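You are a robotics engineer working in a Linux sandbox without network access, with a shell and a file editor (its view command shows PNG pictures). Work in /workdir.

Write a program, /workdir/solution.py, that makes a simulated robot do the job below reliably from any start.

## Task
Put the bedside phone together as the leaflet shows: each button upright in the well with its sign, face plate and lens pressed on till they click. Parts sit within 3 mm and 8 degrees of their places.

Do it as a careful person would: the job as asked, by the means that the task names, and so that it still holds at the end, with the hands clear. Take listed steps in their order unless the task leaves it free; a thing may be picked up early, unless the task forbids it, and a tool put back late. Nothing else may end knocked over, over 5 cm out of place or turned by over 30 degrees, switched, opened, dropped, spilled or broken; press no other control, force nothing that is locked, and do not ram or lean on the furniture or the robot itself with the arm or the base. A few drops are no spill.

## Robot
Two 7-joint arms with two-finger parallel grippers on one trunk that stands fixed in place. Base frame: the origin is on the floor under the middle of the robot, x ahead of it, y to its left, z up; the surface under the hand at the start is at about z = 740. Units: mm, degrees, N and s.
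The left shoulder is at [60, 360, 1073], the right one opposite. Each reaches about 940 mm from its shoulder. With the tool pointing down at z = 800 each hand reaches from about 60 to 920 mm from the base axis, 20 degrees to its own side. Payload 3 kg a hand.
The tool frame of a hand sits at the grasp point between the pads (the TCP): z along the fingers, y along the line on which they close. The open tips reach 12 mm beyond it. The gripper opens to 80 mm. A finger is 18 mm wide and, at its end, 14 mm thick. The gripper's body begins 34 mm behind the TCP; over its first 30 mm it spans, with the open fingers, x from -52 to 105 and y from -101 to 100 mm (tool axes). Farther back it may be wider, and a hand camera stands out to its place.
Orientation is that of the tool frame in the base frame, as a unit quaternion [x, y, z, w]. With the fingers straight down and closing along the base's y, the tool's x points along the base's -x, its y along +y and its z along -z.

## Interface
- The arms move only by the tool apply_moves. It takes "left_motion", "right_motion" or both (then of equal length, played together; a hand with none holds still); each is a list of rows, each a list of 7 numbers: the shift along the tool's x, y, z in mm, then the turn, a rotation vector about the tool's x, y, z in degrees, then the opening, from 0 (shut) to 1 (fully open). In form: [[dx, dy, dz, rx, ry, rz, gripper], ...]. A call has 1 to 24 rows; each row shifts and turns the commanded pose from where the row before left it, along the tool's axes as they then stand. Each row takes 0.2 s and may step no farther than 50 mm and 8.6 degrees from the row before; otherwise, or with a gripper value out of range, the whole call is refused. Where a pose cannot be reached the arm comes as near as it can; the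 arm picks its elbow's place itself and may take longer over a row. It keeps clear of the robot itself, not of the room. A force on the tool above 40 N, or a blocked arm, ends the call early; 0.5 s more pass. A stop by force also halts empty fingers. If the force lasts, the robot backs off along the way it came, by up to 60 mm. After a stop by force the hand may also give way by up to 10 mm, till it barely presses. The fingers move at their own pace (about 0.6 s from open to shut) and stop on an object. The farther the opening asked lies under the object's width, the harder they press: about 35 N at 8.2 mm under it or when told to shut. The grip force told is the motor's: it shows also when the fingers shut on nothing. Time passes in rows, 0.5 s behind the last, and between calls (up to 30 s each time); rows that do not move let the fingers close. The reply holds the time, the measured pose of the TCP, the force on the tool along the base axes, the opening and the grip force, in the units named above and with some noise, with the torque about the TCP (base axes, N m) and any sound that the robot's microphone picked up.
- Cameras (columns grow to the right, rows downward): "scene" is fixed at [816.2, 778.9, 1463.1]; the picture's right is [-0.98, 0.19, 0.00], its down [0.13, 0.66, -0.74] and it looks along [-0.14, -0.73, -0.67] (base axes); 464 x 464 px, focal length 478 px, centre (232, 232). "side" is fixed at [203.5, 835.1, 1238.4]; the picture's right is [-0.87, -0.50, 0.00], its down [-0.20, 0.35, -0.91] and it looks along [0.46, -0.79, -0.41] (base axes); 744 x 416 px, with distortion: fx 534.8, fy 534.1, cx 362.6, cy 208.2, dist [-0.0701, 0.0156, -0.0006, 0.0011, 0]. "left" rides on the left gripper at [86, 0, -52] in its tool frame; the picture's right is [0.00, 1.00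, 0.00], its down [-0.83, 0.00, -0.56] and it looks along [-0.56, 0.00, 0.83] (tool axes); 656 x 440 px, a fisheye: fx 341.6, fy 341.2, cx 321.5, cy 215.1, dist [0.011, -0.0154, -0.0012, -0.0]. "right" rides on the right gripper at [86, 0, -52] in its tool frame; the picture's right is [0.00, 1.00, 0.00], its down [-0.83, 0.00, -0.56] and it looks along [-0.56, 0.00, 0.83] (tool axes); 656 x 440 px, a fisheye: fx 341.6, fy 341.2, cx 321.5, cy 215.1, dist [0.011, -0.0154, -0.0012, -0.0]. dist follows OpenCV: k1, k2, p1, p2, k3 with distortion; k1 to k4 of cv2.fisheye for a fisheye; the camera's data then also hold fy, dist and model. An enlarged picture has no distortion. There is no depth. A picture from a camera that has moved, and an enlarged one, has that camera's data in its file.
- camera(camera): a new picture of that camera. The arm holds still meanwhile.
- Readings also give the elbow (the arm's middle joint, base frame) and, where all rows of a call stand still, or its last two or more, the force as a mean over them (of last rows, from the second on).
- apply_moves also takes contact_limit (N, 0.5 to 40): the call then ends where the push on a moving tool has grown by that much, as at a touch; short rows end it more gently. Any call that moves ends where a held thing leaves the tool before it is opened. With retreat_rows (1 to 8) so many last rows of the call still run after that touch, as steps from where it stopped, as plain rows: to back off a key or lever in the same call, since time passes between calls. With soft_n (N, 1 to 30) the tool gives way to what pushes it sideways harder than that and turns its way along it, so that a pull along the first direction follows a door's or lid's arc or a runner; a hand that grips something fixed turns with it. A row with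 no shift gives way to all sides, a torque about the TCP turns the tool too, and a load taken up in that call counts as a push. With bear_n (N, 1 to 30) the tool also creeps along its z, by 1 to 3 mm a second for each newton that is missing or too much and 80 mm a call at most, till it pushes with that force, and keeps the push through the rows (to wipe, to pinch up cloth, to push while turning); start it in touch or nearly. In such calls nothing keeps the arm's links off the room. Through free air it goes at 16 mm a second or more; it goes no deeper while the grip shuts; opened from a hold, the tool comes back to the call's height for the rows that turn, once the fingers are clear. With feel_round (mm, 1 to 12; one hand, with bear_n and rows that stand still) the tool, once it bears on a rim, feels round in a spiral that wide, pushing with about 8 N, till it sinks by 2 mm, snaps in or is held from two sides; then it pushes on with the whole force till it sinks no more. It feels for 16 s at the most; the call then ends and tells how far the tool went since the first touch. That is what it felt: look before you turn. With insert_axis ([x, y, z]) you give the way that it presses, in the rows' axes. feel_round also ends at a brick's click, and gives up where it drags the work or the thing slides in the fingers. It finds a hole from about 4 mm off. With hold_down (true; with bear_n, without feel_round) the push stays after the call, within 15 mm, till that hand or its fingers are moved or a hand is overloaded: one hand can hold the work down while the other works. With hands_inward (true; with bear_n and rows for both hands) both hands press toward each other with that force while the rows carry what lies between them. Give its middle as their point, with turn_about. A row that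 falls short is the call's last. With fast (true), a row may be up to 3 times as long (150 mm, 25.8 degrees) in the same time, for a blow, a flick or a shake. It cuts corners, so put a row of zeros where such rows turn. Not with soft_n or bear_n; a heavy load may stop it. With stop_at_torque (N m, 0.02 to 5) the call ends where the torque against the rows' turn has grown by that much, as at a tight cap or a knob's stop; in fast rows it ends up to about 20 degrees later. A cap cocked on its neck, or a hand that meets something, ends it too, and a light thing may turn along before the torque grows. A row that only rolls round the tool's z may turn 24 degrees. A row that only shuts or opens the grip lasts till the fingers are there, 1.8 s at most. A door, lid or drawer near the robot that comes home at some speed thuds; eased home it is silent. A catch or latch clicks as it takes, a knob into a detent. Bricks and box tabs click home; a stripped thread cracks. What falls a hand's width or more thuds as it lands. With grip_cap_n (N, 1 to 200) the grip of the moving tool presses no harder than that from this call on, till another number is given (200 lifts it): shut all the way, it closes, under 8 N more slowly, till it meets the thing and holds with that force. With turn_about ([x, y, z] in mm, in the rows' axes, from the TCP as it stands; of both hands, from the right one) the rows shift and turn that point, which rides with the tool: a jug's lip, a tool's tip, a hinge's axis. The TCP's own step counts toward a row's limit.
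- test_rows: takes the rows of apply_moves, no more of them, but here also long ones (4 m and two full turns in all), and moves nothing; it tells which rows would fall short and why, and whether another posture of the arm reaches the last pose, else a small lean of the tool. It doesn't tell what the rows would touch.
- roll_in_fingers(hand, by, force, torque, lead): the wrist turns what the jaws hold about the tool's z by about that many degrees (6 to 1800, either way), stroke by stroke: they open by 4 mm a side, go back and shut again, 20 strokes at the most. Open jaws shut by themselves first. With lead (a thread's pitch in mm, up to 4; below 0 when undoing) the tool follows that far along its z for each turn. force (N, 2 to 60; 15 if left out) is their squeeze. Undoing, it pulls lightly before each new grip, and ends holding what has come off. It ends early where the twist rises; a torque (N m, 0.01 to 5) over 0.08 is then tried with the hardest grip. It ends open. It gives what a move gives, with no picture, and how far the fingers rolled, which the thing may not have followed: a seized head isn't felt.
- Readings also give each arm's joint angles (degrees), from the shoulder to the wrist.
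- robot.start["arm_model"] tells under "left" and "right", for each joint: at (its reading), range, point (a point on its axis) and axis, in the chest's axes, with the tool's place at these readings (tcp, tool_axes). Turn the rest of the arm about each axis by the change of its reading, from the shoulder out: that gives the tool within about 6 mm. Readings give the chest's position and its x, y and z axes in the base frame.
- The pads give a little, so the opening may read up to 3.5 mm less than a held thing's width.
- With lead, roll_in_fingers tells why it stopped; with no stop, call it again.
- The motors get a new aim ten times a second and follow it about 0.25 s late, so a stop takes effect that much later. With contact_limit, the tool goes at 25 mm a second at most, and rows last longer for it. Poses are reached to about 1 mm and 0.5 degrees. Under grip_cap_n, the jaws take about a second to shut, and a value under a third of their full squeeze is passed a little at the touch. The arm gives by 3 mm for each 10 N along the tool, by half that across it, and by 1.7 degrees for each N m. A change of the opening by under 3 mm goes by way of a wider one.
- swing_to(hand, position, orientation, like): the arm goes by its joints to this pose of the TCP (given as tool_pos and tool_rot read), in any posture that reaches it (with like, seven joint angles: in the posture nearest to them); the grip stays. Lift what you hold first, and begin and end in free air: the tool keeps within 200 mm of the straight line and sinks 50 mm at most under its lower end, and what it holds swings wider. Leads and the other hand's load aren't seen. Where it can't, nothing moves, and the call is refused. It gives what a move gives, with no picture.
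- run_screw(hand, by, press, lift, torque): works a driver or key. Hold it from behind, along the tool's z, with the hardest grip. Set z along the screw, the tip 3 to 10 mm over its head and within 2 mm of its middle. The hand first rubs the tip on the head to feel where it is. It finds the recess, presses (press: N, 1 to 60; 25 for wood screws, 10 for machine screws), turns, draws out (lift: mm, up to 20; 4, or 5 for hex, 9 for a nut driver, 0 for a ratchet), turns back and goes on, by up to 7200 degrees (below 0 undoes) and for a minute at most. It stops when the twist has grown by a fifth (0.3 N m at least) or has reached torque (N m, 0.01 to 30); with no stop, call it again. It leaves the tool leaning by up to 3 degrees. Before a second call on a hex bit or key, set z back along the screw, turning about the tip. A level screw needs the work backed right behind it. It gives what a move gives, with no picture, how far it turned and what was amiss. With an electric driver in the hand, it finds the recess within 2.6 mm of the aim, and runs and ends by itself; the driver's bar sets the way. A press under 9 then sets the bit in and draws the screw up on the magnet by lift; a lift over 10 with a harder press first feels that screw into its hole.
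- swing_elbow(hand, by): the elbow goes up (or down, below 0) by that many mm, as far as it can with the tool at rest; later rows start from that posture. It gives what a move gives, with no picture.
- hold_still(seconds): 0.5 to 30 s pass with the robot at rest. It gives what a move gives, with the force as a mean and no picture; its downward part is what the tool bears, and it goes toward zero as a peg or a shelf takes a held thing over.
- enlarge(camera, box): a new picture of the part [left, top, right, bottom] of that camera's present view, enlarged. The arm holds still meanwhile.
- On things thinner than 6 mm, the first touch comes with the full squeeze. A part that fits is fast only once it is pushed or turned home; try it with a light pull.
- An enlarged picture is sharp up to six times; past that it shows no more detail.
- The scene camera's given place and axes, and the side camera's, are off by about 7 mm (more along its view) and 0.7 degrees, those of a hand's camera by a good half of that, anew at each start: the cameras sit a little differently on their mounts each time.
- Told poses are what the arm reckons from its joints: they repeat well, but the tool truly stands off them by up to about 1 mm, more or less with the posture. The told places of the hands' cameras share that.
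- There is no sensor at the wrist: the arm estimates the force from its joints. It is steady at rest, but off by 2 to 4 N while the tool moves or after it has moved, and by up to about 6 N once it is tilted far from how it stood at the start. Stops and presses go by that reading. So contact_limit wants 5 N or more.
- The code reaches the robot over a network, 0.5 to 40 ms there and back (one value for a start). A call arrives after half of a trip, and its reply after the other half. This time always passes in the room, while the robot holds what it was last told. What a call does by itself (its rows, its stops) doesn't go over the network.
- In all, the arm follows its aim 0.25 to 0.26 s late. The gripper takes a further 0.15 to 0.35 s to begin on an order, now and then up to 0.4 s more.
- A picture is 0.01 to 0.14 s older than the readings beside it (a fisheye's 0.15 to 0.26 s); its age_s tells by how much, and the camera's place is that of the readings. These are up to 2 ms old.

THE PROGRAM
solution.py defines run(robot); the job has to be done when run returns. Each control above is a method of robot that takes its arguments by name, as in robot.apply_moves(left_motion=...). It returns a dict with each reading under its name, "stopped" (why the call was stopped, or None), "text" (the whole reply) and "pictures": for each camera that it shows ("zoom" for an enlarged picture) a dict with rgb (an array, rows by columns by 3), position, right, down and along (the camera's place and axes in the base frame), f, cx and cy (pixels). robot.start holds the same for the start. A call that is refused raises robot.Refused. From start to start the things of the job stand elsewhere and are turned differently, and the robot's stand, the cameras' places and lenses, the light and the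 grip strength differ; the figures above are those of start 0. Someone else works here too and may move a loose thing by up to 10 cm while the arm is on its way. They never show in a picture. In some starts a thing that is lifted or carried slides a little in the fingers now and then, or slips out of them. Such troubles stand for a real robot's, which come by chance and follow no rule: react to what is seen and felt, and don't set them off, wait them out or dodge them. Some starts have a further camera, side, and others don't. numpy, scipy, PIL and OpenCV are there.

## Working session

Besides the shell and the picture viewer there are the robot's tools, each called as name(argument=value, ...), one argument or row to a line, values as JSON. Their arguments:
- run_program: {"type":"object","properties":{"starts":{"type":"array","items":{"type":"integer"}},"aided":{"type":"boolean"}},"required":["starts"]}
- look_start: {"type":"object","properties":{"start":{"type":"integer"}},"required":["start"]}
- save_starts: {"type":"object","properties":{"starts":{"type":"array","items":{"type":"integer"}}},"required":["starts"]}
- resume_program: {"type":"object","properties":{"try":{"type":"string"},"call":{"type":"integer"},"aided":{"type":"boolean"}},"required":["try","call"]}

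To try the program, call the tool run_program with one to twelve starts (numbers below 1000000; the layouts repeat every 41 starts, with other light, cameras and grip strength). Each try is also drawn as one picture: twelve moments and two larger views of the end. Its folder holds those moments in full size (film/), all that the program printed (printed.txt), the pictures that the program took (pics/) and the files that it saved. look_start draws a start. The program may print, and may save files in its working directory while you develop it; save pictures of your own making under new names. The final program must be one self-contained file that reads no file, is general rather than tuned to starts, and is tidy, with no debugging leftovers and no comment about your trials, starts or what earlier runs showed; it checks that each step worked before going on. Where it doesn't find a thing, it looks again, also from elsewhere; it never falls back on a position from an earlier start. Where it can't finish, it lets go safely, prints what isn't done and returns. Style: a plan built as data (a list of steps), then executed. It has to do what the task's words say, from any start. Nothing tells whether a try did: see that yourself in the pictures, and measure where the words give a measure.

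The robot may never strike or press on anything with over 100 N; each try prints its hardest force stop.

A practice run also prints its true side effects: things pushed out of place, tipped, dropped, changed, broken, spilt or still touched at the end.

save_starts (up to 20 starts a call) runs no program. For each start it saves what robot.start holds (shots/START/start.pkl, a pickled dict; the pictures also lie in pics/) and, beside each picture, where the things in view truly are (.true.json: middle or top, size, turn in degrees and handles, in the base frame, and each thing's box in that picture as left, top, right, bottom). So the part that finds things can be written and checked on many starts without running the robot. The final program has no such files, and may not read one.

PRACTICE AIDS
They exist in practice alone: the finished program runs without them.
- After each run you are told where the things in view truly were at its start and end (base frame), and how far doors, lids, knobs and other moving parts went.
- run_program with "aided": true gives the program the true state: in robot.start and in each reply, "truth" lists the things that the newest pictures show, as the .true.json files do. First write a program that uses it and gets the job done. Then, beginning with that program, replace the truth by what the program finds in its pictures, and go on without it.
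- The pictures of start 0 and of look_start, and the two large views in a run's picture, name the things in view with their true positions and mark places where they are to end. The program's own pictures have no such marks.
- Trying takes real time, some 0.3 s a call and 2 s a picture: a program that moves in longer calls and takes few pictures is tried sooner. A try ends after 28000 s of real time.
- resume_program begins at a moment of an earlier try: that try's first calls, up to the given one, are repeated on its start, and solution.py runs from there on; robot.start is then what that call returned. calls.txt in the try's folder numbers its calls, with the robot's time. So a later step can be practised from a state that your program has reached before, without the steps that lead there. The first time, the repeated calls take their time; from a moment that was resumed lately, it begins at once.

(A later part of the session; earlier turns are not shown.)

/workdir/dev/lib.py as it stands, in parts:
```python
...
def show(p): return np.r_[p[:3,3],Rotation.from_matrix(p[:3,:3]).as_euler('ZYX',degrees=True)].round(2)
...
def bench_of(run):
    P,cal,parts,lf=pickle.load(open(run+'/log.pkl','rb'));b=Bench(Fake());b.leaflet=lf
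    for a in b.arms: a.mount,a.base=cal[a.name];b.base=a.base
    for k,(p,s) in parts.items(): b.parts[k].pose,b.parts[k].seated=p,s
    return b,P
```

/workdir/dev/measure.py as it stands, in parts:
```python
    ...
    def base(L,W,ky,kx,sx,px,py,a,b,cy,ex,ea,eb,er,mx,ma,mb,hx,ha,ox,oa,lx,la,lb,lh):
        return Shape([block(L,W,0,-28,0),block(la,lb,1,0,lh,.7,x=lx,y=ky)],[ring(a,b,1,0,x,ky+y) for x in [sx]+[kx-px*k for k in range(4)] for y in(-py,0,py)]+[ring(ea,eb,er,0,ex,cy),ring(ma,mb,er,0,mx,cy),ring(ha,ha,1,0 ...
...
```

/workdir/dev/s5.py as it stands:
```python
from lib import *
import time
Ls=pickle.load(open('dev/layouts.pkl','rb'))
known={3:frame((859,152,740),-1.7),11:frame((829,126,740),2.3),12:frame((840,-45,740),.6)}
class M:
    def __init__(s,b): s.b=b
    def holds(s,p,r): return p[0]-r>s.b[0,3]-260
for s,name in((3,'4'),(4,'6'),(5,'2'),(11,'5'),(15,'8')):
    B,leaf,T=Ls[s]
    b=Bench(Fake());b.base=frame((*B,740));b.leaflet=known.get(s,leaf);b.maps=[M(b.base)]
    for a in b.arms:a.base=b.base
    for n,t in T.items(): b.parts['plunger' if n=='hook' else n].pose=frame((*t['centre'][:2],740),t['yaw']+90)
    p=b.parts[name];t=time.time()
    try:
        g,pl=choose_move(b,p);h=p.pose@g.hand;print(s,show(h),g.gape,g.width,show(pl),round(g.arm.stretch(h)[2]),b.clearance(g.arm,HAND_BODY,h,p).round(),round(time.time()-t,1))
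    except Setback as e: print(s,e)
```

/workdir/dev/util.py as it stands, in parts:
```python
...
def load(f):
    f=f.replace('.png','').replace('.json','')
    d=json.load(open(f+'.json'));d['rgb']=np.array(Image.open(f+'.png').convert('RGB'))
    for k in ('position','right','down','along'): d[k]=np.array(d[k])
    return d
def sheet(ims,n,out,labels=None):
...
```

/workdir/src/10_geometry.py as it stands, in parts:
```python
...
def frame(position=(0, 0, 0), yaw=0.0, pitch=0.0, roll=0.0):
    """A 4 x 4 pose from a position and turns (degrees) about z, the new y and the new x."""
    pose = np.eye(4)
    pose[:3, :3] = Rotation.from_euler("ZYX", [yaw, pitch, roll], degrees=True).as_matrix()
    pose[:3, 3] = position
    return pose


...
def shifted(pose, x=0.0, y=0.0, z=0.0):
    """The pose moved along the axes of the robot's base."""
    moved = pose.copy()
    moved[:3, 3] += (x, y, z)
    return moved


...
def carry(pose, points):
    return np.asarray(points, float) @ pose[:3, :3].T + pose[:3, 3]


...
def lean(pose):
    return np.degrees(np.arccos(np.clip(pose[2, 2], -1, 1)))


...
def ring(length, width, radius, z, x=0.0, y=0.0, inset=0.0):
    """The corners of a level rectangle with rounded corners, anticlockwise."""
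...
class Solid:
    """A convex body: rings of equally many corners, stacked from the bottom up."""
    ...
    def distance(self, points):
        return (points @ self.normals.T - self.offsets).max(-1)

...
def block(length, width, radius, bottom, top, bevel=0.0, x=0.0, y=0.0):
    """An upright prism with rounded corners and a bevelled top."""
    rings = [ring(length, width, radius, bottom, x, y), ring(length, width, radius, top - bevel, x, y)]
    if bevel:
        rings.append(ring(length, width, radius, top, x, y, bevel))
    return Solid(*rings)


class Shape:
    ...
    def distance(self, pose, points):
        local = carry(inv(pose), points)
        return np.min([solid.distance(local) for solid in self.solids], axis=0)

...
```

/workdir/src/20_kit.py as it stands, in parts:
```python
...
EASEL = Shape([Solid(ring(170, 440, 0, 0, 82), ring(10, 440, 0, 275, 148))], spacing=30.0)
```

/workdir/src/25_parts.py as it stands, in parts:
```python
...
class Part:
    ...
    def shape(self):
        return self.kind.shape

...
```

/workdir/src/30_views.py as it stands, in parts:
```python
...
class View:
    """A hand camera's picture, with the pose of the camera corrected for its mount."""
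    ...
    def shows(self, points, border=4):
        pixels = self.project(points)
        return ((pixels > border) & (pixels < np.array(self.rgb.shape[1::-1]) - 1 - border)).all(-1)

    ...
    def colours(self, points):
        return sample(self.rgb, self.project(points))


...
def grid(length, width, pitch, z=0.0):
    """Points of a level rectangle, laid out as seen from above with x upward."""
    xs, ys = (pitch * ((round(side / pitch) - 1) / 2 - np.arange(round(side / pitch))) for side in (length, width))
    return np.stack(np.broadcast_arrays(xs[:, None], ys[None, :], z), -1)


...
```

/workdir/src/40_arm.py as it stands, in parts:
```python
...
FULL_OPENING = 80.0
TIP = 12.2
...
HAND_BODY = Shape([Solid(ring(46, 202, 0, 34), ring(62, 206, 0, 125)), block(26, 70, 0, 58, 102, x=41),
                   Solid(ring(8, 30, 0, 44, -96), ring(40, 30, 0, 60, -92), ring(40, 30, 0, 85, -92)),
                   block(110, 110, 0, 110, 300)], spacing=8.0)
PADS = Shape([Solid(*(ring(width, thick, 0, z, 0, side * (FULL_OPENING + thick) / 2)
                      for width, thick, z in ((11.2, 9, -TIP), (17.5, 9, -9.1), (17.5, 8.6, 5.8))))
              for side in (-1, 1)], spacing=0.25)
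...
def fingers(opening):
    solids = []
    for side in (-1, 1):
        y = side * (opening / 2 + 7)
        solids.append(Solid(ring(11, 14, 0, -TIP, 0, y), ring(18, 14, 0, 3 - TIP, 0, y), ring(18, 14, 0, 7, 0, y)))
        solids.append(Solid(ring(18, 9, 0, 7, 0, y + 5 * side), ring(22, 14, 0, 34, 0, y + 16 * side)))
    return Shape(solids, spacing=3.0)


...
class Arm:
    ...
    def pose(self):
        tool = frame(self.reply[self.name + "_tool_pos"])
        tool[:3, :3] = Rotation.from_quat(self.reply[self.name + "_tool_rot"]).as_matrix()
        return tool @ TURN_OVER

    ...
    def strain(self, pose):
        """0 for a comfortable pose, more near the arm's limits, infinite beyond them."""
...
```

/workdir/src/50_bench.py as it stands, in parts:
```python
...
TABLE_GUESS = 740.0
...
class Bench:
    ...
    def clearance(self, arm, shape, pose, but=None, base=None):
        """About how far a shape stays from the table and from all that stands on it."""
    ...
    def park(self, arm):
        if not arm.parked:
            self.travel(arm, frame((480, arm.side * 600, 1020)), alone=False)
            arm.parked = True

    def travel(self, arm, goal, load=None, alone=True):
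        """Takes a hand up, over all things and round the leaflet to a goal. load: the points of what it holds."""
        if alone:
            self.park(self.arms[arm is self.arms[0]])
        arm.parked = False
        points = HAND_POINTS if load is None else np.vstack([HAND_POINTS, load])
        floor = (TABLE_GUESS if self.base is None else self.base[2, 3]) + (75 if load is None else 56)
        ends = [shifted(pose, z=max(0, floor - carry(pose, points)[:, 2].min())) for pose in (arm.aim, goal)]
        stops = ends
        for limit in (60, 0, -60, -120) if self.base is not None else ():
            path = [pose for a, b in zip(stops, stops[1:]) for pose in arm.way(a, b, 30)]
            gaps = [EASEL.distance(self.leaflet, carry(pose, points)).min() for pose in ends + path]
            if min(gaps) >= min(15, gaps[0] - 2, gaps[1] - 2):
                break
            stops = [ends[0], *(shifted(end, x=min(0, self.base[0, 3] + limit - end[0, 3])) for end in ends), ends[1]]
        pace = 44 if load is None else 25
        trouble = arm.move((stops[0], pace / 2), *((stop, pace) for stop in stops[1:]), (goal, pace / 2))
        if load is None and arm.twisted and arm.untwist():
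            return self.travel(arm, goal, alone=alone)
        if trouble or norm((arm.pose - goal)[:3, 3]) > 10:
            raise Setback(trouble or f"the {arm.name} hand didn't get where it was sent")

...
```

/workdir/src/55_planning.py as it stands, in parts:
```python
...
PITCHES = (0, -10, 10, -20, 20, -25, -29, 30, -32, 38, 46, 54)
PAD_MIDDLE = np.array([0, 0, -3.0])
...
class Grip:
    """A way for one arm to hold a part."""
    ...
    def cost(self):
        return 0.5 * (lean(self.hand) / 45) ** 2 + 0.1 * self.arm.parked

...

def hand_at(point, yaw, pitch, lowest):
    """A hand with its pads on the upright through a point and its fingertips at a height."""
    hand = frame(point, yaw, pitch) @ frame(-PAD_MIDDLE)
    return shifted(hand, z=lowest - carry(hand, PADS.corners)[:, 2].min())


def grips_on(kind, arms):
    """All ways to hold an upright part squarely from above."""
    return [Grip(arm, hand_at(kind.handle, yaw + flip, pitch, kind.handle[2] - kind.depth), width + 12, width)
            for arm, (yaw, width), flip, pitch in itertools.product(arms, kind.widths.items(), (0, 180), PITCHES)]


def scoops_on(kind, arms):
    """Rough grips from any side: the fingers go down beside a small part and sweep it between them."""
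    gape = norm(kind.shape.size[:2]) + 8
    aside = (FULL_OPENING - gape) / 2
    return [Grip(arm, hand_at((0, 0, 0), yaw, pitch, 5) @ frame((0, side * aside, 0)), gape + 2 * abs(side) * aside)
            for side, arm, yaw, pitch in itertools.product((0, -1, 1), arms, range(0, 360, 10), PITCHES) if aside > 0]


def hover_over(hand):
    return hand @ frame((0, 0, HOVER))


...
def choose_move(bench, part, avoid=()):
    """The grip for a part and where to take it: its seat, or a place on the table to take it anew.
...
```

```bash
cd /workdir && python - <<'E'
import re
def sub(f,a,b,n=1):
    s=open(f).read(); assert a in s,(f,a); open(f,'w').write(s.replace(a,b) if n==0 else s.replace(a,b,n))
sub('src/40_arm.py',"solids.append(Solid(ring(11, 14, 0, -TIP, 0, y), ring(18, 14, 0, 3 - TIP, 0, y), ring(18, 14, 0, 7, 0, y)))","solids.append(block(18, 14, 0, -TIP, 7, y=y))")
sub('src/55_planning.py',"carry(hand, PADS.corners)[:, 2].min())","carry(hand, fingers(0).corners)[:, 2].min())")
sub('src/55_planning.py',"""    return [Grip(arm, hand_at((0, 0, 0), yaw, pitch, 5) @ frame((0, side * aside, 0)), gape + 2 * abs(side) * aside)
            for side, arm, yaw, pitch in itertools.product((0, -1, 1), arms, range(0, 360, 10), PITCHES) if aside > 0]
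""","""    return [Grip(arm, hand_at((0, 0, 0), yaw, pitch, 4) @ frame((0, y, 0)), gape + 2 * abs(y))
            for y in np.linspace(-aside, aside, 7 * (aside > 0))
            for arm, yaw, pitch in itertools.product(arms, range(0, 360, 10), PITCHES)]
""")
sub('src/55_planning.py',"return 0.5 * (lean(self.hand) / 45) ** 2 + 0.1 * self.arm.parked","return 0.5 * (lean(self.hand) / 45) ** 2 + 0.1 * self.arm.parked + 0.005 * self.gape * (not self.width)")
sub('src/50_bench.py',"frame((480, arm.side * 600, 1020))","frame((620, arm.side * 540, 1000))")
sub('src/50_bench.py',"+ (75 if load is None else 56)" if False else "floor = (TABLE_GUESS if self.base is None else self.base[2, 3]) + (75 if load is None else 56)","floor = (TABLE_GUESS if self.base is None else self.base[2, 3]) + (75 if load is None else 56)")
E
cat > dev/s6.py <<'E'
from lib import *
for s in (8,15,11):
    b,P=bench_of(f'runs/020_start{s}')
    class M:
        def holds(s,p,r): return p[0]-r>b.base[0,3]-260
    b.maps=[M()]
    print(s,'base',show(b.base),'leaf',show(b.leaflet))
    for n in ('5','face plate','handset','lens','sounder','plunger'):
        p=b.parts[n]
        if p.seated: continue
        try:
            g,pl=choose_move(b,p);r=(g.arm.name,show(p.pose@g.hand),g.gape,g.width,show(pl))
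        except Setback as e: r=e
        print(n,show(p.pose),r)
E
python dev/s6.py; python dev/s5.py
```

```text
8 base [772.42  69.19 739.88  -0.73   0.     0.  ] leaf [909.69 -16.24 739.88  -1.46   0.     0.  ]
face plate [833.4  286.35 739.44  -7.46   0.     0.  ] no hand can take it there
handset [614.83 325.05 739.88  94.7    0.     0.  ] ('left', array([614.5 , 329.04, 775.08, -85.3 ,   0.  ,   0.  ]), 50, 38, array([ 0. , 64. , 22.5,  0. ,  0. ,  0. ]))
lens [626.48  53.83 739.88  64.02   0.     0.  ] ('left', array([ 626.25,   53.36,  757.26, -115.98,   10.  ,    0.  ]), 49.8, 37.8, array([-195.  , -165.  ,    0.  ,   45.73,    0.  ,    0.  ]))
sounder [588.43 117.72 739.88  -0.64   0.     0.  ] ('left', array([588.43, 117.72, 764.08,  -0.64,   0.  ,   0.  ]), 48, 36, array([-14.,  64.,  20.,   0.,   0.,   0.]))
plunger [612.09 -15.39 739.88  69.83   0.     0.  ] ('left', array([ 612.09,  -15.39,  768.08, -110.17,    0.  ,    0.  ]), 24, 12, array([25., 64., 18., 90.,  0.,  0.]))
15 base [796.31 121.53 740.5   -0.9    0.     0.  ] leaf [950.59 104.52 740.5    0.71   0.     0.  ]
5 [ 699.28 -271.22  740.5   178.53    0.      0.  ] ('right', array([ 700.54, -271.26,  770.96,  178.53,  -25.  ,    0.  ]), 31, 19, array([-26., -36.,  20.,   0.,   0.,   0.]))
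face plate [797.57 294.73 740.5    1.79   0.     0.  ] ('left', array([834.53, 296.41, 762.48, -88.21, -10.  ,   0.  ]), 28, 16, array([ -9., -36.,  30.,   0.,   0.,   0.]))
handset [ 868.33  437.21  739.65 -155.42    0.      0.  ] ('left', array([ 863.76,  435.12,  777.19, -155.42,   20.  ,    0.  ]), 50, 38, array([  15. ,  345. ,    0. , -134.1,    0. ,    0. ]))
lens [649.85 264.29 740.5  173.99   0.     0.  ] ('left', array([651.34, 264.13, 759.37,  -6.01,  30.  ,  -0.  ]), 49.8, 37.8, array([ 90.4, -36. ,  30. ,   0. ,   0. ,   0. ]))
sounder [673.16 452.49 739.65  21.76   0.     0.  ] ('left', array([673.16, 452.49, 763.85,  21.76,   0.  ,   0.  ]), 48, 36, array([-14.,  64.,  20.,   0.,   0.,   0.]))
plunger [ 728.4  -110.81  740.5    43.32    0.      0.  ] ('left', array([ 727.7 , -110.07,  771.04,  -46.68,  -20.  ,   -0.  ]), 24, 12, array([25., 64., 18., 90.,  0.,  0.]))
11 base [674.05 121.51 740.19  -0.03   0.     0.  ] leaf [830.44 119.82 740.19   2.2    0.     0.  ]
5 [ 907.58 -149.74  740.19  -38.9     0.      0.  ] no hand can take it there
face plate [672.46 314.99 740.19   7.16   0.     0.  ] ('left', array([709.17, 319.6 , 760.79, -82.84,   0.  ,   0.  ]), 28, 16, array([ -9., -36.,  30.,   0.,   0.,   0.]))
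handset [657.72 447.36 739.61  -6.3    0.     0.  ] ('left', array([661.69, 446.92, 774.81,  -6.3 ,   0.  ,   0.  ]), 50, 38, array([ 0. , 64. , 22.5,  0. ,  0. ,  0. ]))
lens [539.35 313.22 740.19 166.32   0.     0.  ] ('left', array([539.85, 313.1 , 757.57, -13.68,  10.  ,   0.  ]), 49.8, 37.8, array([ 90.4, -36. ,  30. ,   0. ,   0. ,   0. ]))
sounder [478.28 115.87 740.19  14.5    0.     0.  ] ('left', array([478.78, 115.73, 765.77, 164.5 , -10.  ,   0.  ]), 48, 36, array([-14.,  64.,  20.,  30.,   0.,   0.]))
plunger [450.53  11.16 740.19  46.81   0.     0.  ] ('left', array([450.91,  10.8 , 769.77, 136.81, -10.  ,   0.  ]), 24, 12, array([25., 64., 18., 90.,  0.,  0.]))
3 [ 875.21 -131.22  770.63   57.    -29.      0.  ] 31 19 [-26.  -8.  20.   0.   0.   0.] 707 21.0 0.1
4 [ 872.14 -262.59  758.54   45.    -20.      0.  ] 50.95022720473586 None [-225.  135.    0.  -90.    0.    0.] 693 12.0 3.8
5 [ 918.79 -243.39  770.46   18.    -25.      0.  ] 31 19 [ -2. -36.  20.   0.   0.   0.] 717 7.0 0.1
11 no hand can take it there
15 [ 924.03 -203.12  770.55  156.     46.      0.  ] 27 15 [-225. -225.    0.    0.    0.    0.] 714 32.0 0.6
```

```bash
cd /workdir && cat > dev/s7.py <<'E'
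from lib import *
b,P=bench_of('runs/020_start11');p=b.parts['5'];R=[]
print([(n,show(q.pose)[:2]) for n,q in b.parts.items() if norm((q.pose-p.pose)[:2,3])<200 and not q.seated])
for g in grips_on(p.kind,b.arms)+scoops_on(p.kind,b.arms):
    h=p.pose@g.hand;s=max(g.arm.strain(h),g.arm.strain(hover_over(h)))
    if s<np.inf: R.append((b.clearance(g.arm,HAND_BODY,h,p),EASEL.distance(b.leaflet,carry(h,HAND_BODY.points)).min(),b.clearance(g.arm,fingers(round(g.gape)),h,p),s,g.gape,*show(h)))
print(len(R));print(np.array(sorted(R,reverse=True)[:8]));print(np.array(sorted(R,key=lambda r:-r[1])[:8]))
E
python dev/s7.py; ls runs/020_start11 runs/020_start11/film
```

```text
[('5', array([ 907.58, -149.74])), ('#', array([ 718.26, -155.96]))]
117
[[   8.37    8.37   -6.2     1.06   80.    889.71 -137.2   759.23   51.1   -29.      0.  ]
 [   3.44   11.25   -6.27    0.85   80.    889.63 -137.3   759.31   51.1   -32.     -0.  ]
 [   3.44    3.95  -13.97    0.58   80.    892.06 -134.37  759.31   41.1   -32.      0.  ]
 [   3.36    3.36   -2.48    0.76   65.48  896.84 -139.84  759.31   41.1   -32.      0.  ]
 [   2.73    2.73    4.      0.96   50.95  901.61 -145.32  759.31   41.1   -32.      0.  ]
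 [   1.93    1.93   -2.42    1.     65.48  896.94 -139.76  759.23   41.1   -29.      0.  ]
 [   0.61    0.61  -13.9     0.79   80.    892.16 -134.28  759.23   41.1   -29.      0.  ]
 [  -2.96   -2.96   -7.56    0.59   65.48  898.72 -138.13  759.31   31.1   -32.     -0.  ]]
[[   3.44   11.25   -6.27    0.85   80.    889.63 -137.3   759.31   51.1   -32.     -0.  ]
 [   8.37    8.37   -6.2     1.06   80.    889.71 -137.2   759.23   51.1   -29.      0.  ]
 [   3.44    3.95  -13.97    0.58   80.    892.06 -134.37  759.31   41.1   -32.      0.  ]
 [   3.36    3.36   -2.48    0.76   65.48  896.84 -139.84  759.31   41.1   -32.      0.  ]
 [   2.73    2.73    4.      0.96   50.95  901.61 -145.32  759.31   41.1   -32.      0.  ]
 [   1.93    1.93   -2.42    1.     65.48  896.94 -139.76  759.23   41.1   -29.      0.  ]
 [   0.61    0.61  -13.9     0.79   80.    892.16 -134.28  759.23   41.1   -29.      0.  ]
 [  -2.96   -2.96   -7.56    0.59   65.48  898.72 -138.13  759.31   31.1   -32.     -0.  ]]
runs/020_start11:
calls.pkl
calls.txt
film
film.png
log.pkl
log.txt
pics
printed.txt
solution.py

runs/020_start11/film:
00_0s.png
01_19s.png
02_41s.png
03_61s.png
04_80s.png
05_99s.png
06_118s.png
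07_141s.png
08_167s.png
09_198s.png
10_234s.png
11_266s.png
```

look_start(
  start=11,
)

```text
clock: 0.0
left_tool_pos: [574.5, 194.9, 987.5]
left_tool_rot: [0.0, 1.0, 0.0, 0.0]
left_wrist_force: [0.0, 0.0, 0.0]
left_wrist_torque: [0.0, 0.0, 0.0]
left_opening: 80.0
left_finger_force: 0.0
left_joint angles: [12.0, 4.5, 5.9, 126.1, -0.6, 49.4, 18.3]
left_elbow: [163.0, 330.2, 1382.0]
right_tool_pos: [521.1, -272.3, 998.9]
right_tool_rot: [-0.001, 1.0, 0.001, 0.0]
right_wrist_force: [0.0, 0.0, 0.0]
right_wrist_torque: [0.0, 0.0, 0.0]
right_opening: 80.0
right_finger_force: 0.1
right_joint angles: [5.3, -7.9, 5.4, 139.2, 1.1, 48.7, 9.9]
right_elbow: [97.1, -349.0, 1397.0]
chest position: [-0.0, -0.1, 1073.0]
chest axes: [[1.0, 0.0004, 0.0], [-0.0004, 1.0, 0.0], [0.0, 0.0, 1.0]]
pictures: runs/021_start11/pics/000_scene.png, runs/021_start11/pics/000_right.png, runs/021_start11/pics/000_left.png, runs/021_start11/pics/000_side.png
```

View /workdir/runs/020_start11/film.png

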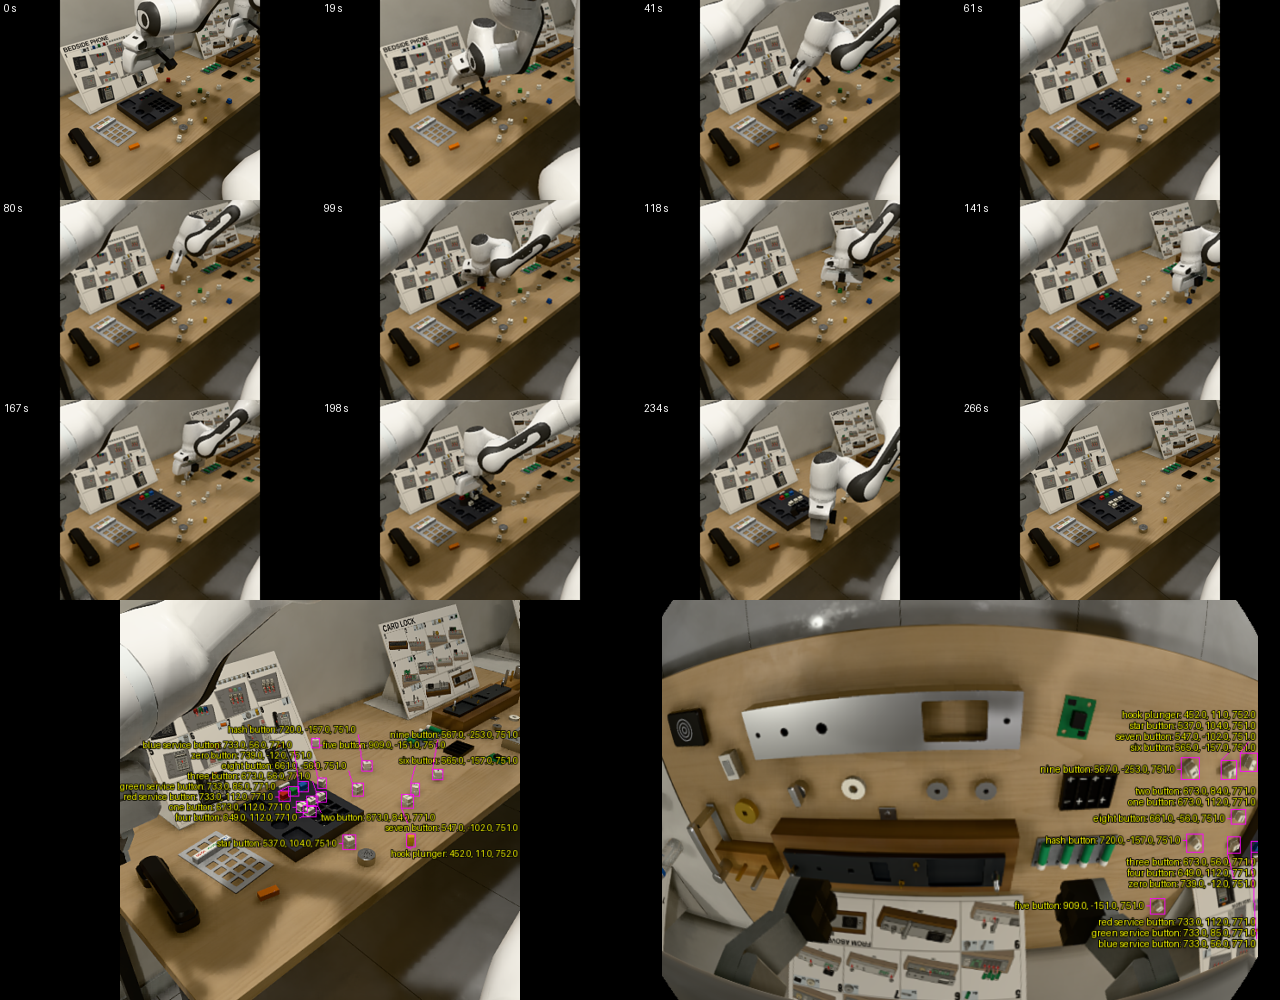

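```bash
cd /workdir && python - <<'E'
s=open('src/55_planning.py').read()
a=s.index('def hand_at');b=s.index('def hover_over')
s=s[:a]+'''def hand_at(point, lowest, yaw, pitch, roll=0, opening=0):
    """A hand with its pads on the upright through a point and its fingertips at a height."""
    hand = frame(point, yaw) @ frame(roll=roll) @ frame(pitch=pitch) @ frame(-PAD_MIDDLE)
    return shifted(hand, z=lowest - carry(hand, fingers(opening).corners)[:, 2].min())


def grips_on(kind, arms):
    """All ways to hold an upright part squarely from above."""
    return [Grip(arm, hand_at(kind.handle, kind.handle[2] - kind.depth, yaw + flip, pitch), width + 12, width)
            for arm, (yaw, width), flip, pitch in itertools.product(arms, kind.widths.items(), (0, 180), PITCHES)]


def scoops_on(kind, arms):
    """Rough grips from any side: the fingers go down beside a small part and sweep it between them."""
    for yaw, pitch, roll in itertools.product(range(0, 360, 15), PITCHES, (0, -11, 11, -22, 22)):
        gape = round(np.ptp(carry(frame(yaw=-yaw), kind.shape.corners)[:, 1])) + 10
        hand = hand_at((0, 0, 0), 3, yaw, pitch, roll, gape)
        if gape < FULL_OPENING and carry(hand, ring(18, 0.1, 0, -TIP))[:, 2].min() < kind.handle[2] - 6:
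            yield from (Grip(arm, hand, gape) for arm in arms)


'''+s[b:]
open('src/55_planning.py','w').write(s)
E
sed -i 's/+scoops_on(p.kind,b.arms)/+list(scoops_on(p.kind,b.arms))/' dev/s7.py; python dev/s7.py | head -12;  python dev/s5.py
```

```text
[('5', array([ 907.58, -149.74])), ('#', array([ 718.26, -155.96]))]
82
[[  11.99   20.76    3.52    1.03   36.    906.38 -150.84  768.96   91.01  -23.07  -24.03]
 [  11.24   11.6     3.52    0.58   32.    906.14 -150.49  768.21   76.01  -23.07  -24.03]
 [   9.84   25.11    3.52    1.09   36.    906.39 -151.03  769.12   92.84  -26.71  -24.79]
 [   9.09   14.9     3.52    0.54   32.    906.09 -150.68  768.37   77.84  -26.71  -24.79]
 [   8.11   29.16    3.52    1.19   36.    906.4  -151.17  769.2    94.28  -29.43  -25.47]
 [   7.4     7.4     3.27    0.9    28.    906.28 -150.56  763.29   57.14  -28.42  -12.53]
 [   7.36   17.48    3.52    0.57   32.    906.07 -150.81  768.45   79.28  -29.43  -25.47]
 [   6.66    6.66    3.48    0.79   32.    906.2  -150.25  767.92   73.87  -18.49  -23.27]]
[[   8.11   29.16    3.52    1.19   36.    906.4  -151.17  769.2    94.28  -29.43  -25.47]
 [   9.84   25.11    3.52    1.09   36.    906.39 -151.03  769.12   92.84  -26.71  -24.79]
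3 [ 875.21 -131.22  770.63   57.    -29.      0.  ] 31 19 [-26.  -8.  20.   0.   0.   0.] 707 21.0 0.1
4 [ 876.89 -267.2   766.11  -80.      0.     22.  ] 35 None [-225.  135.    0.  -90.    0.    0.] 679 16.0 2.7
5 [ 918.79 -243.39  770.46   18.    -25.      0.  ] 31 19 [ -2. -36.  20.   0.   0.   0.] 717 7.0 0.1
11 [ 907.8  -152.28  768.93   92.73  -26.71  -24.79] 36 None [-165. -135.    0.   45.    0.    0.] 717 9.0 1.7
15 [ 924.03 -203.12  770.55  156.     46.      0.  ] 27 15 [-225. -225.    0.    0.    0.    0.] 714 32.0 0.5
```

```bash
cd /workdir && ls shots | tr '\n' ' '; cat > dev/s8.py <<'E'
from lib import *
Ls=pickle.load(open('dev/layouts.pkl','rb'));ims=[];lab=[]
for s in range(20):
    st=pickle.load(open(f'shots/{s}/start.pkl','rb'));v=View(st['pictures']['right'])
    pts=grid(600,600,1.6,750)+(700,-350,0);im=(255*(v.colours(pts)/255)**.7).astype(np.uint8);im[~v.shows(pts)]=0
    im=np.ascontiguousarray(im)
    for n,t in Ls[s][2].items():
        c=(pts[0,0,:2]-t['centre'][:2])/1.6;cv2.circle(im,(int(c[1]),int(c[0])),12,(255,0,255),1)
    ims.append(im);lab.append(str(s))
sheet(ims,5,'pics/a.png',lab)
E
python dev/s8.py
```

```text
0 1 10 11 12 13 14 15 16 17 18 19 2 3 4 5 6 7 8 9 
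```

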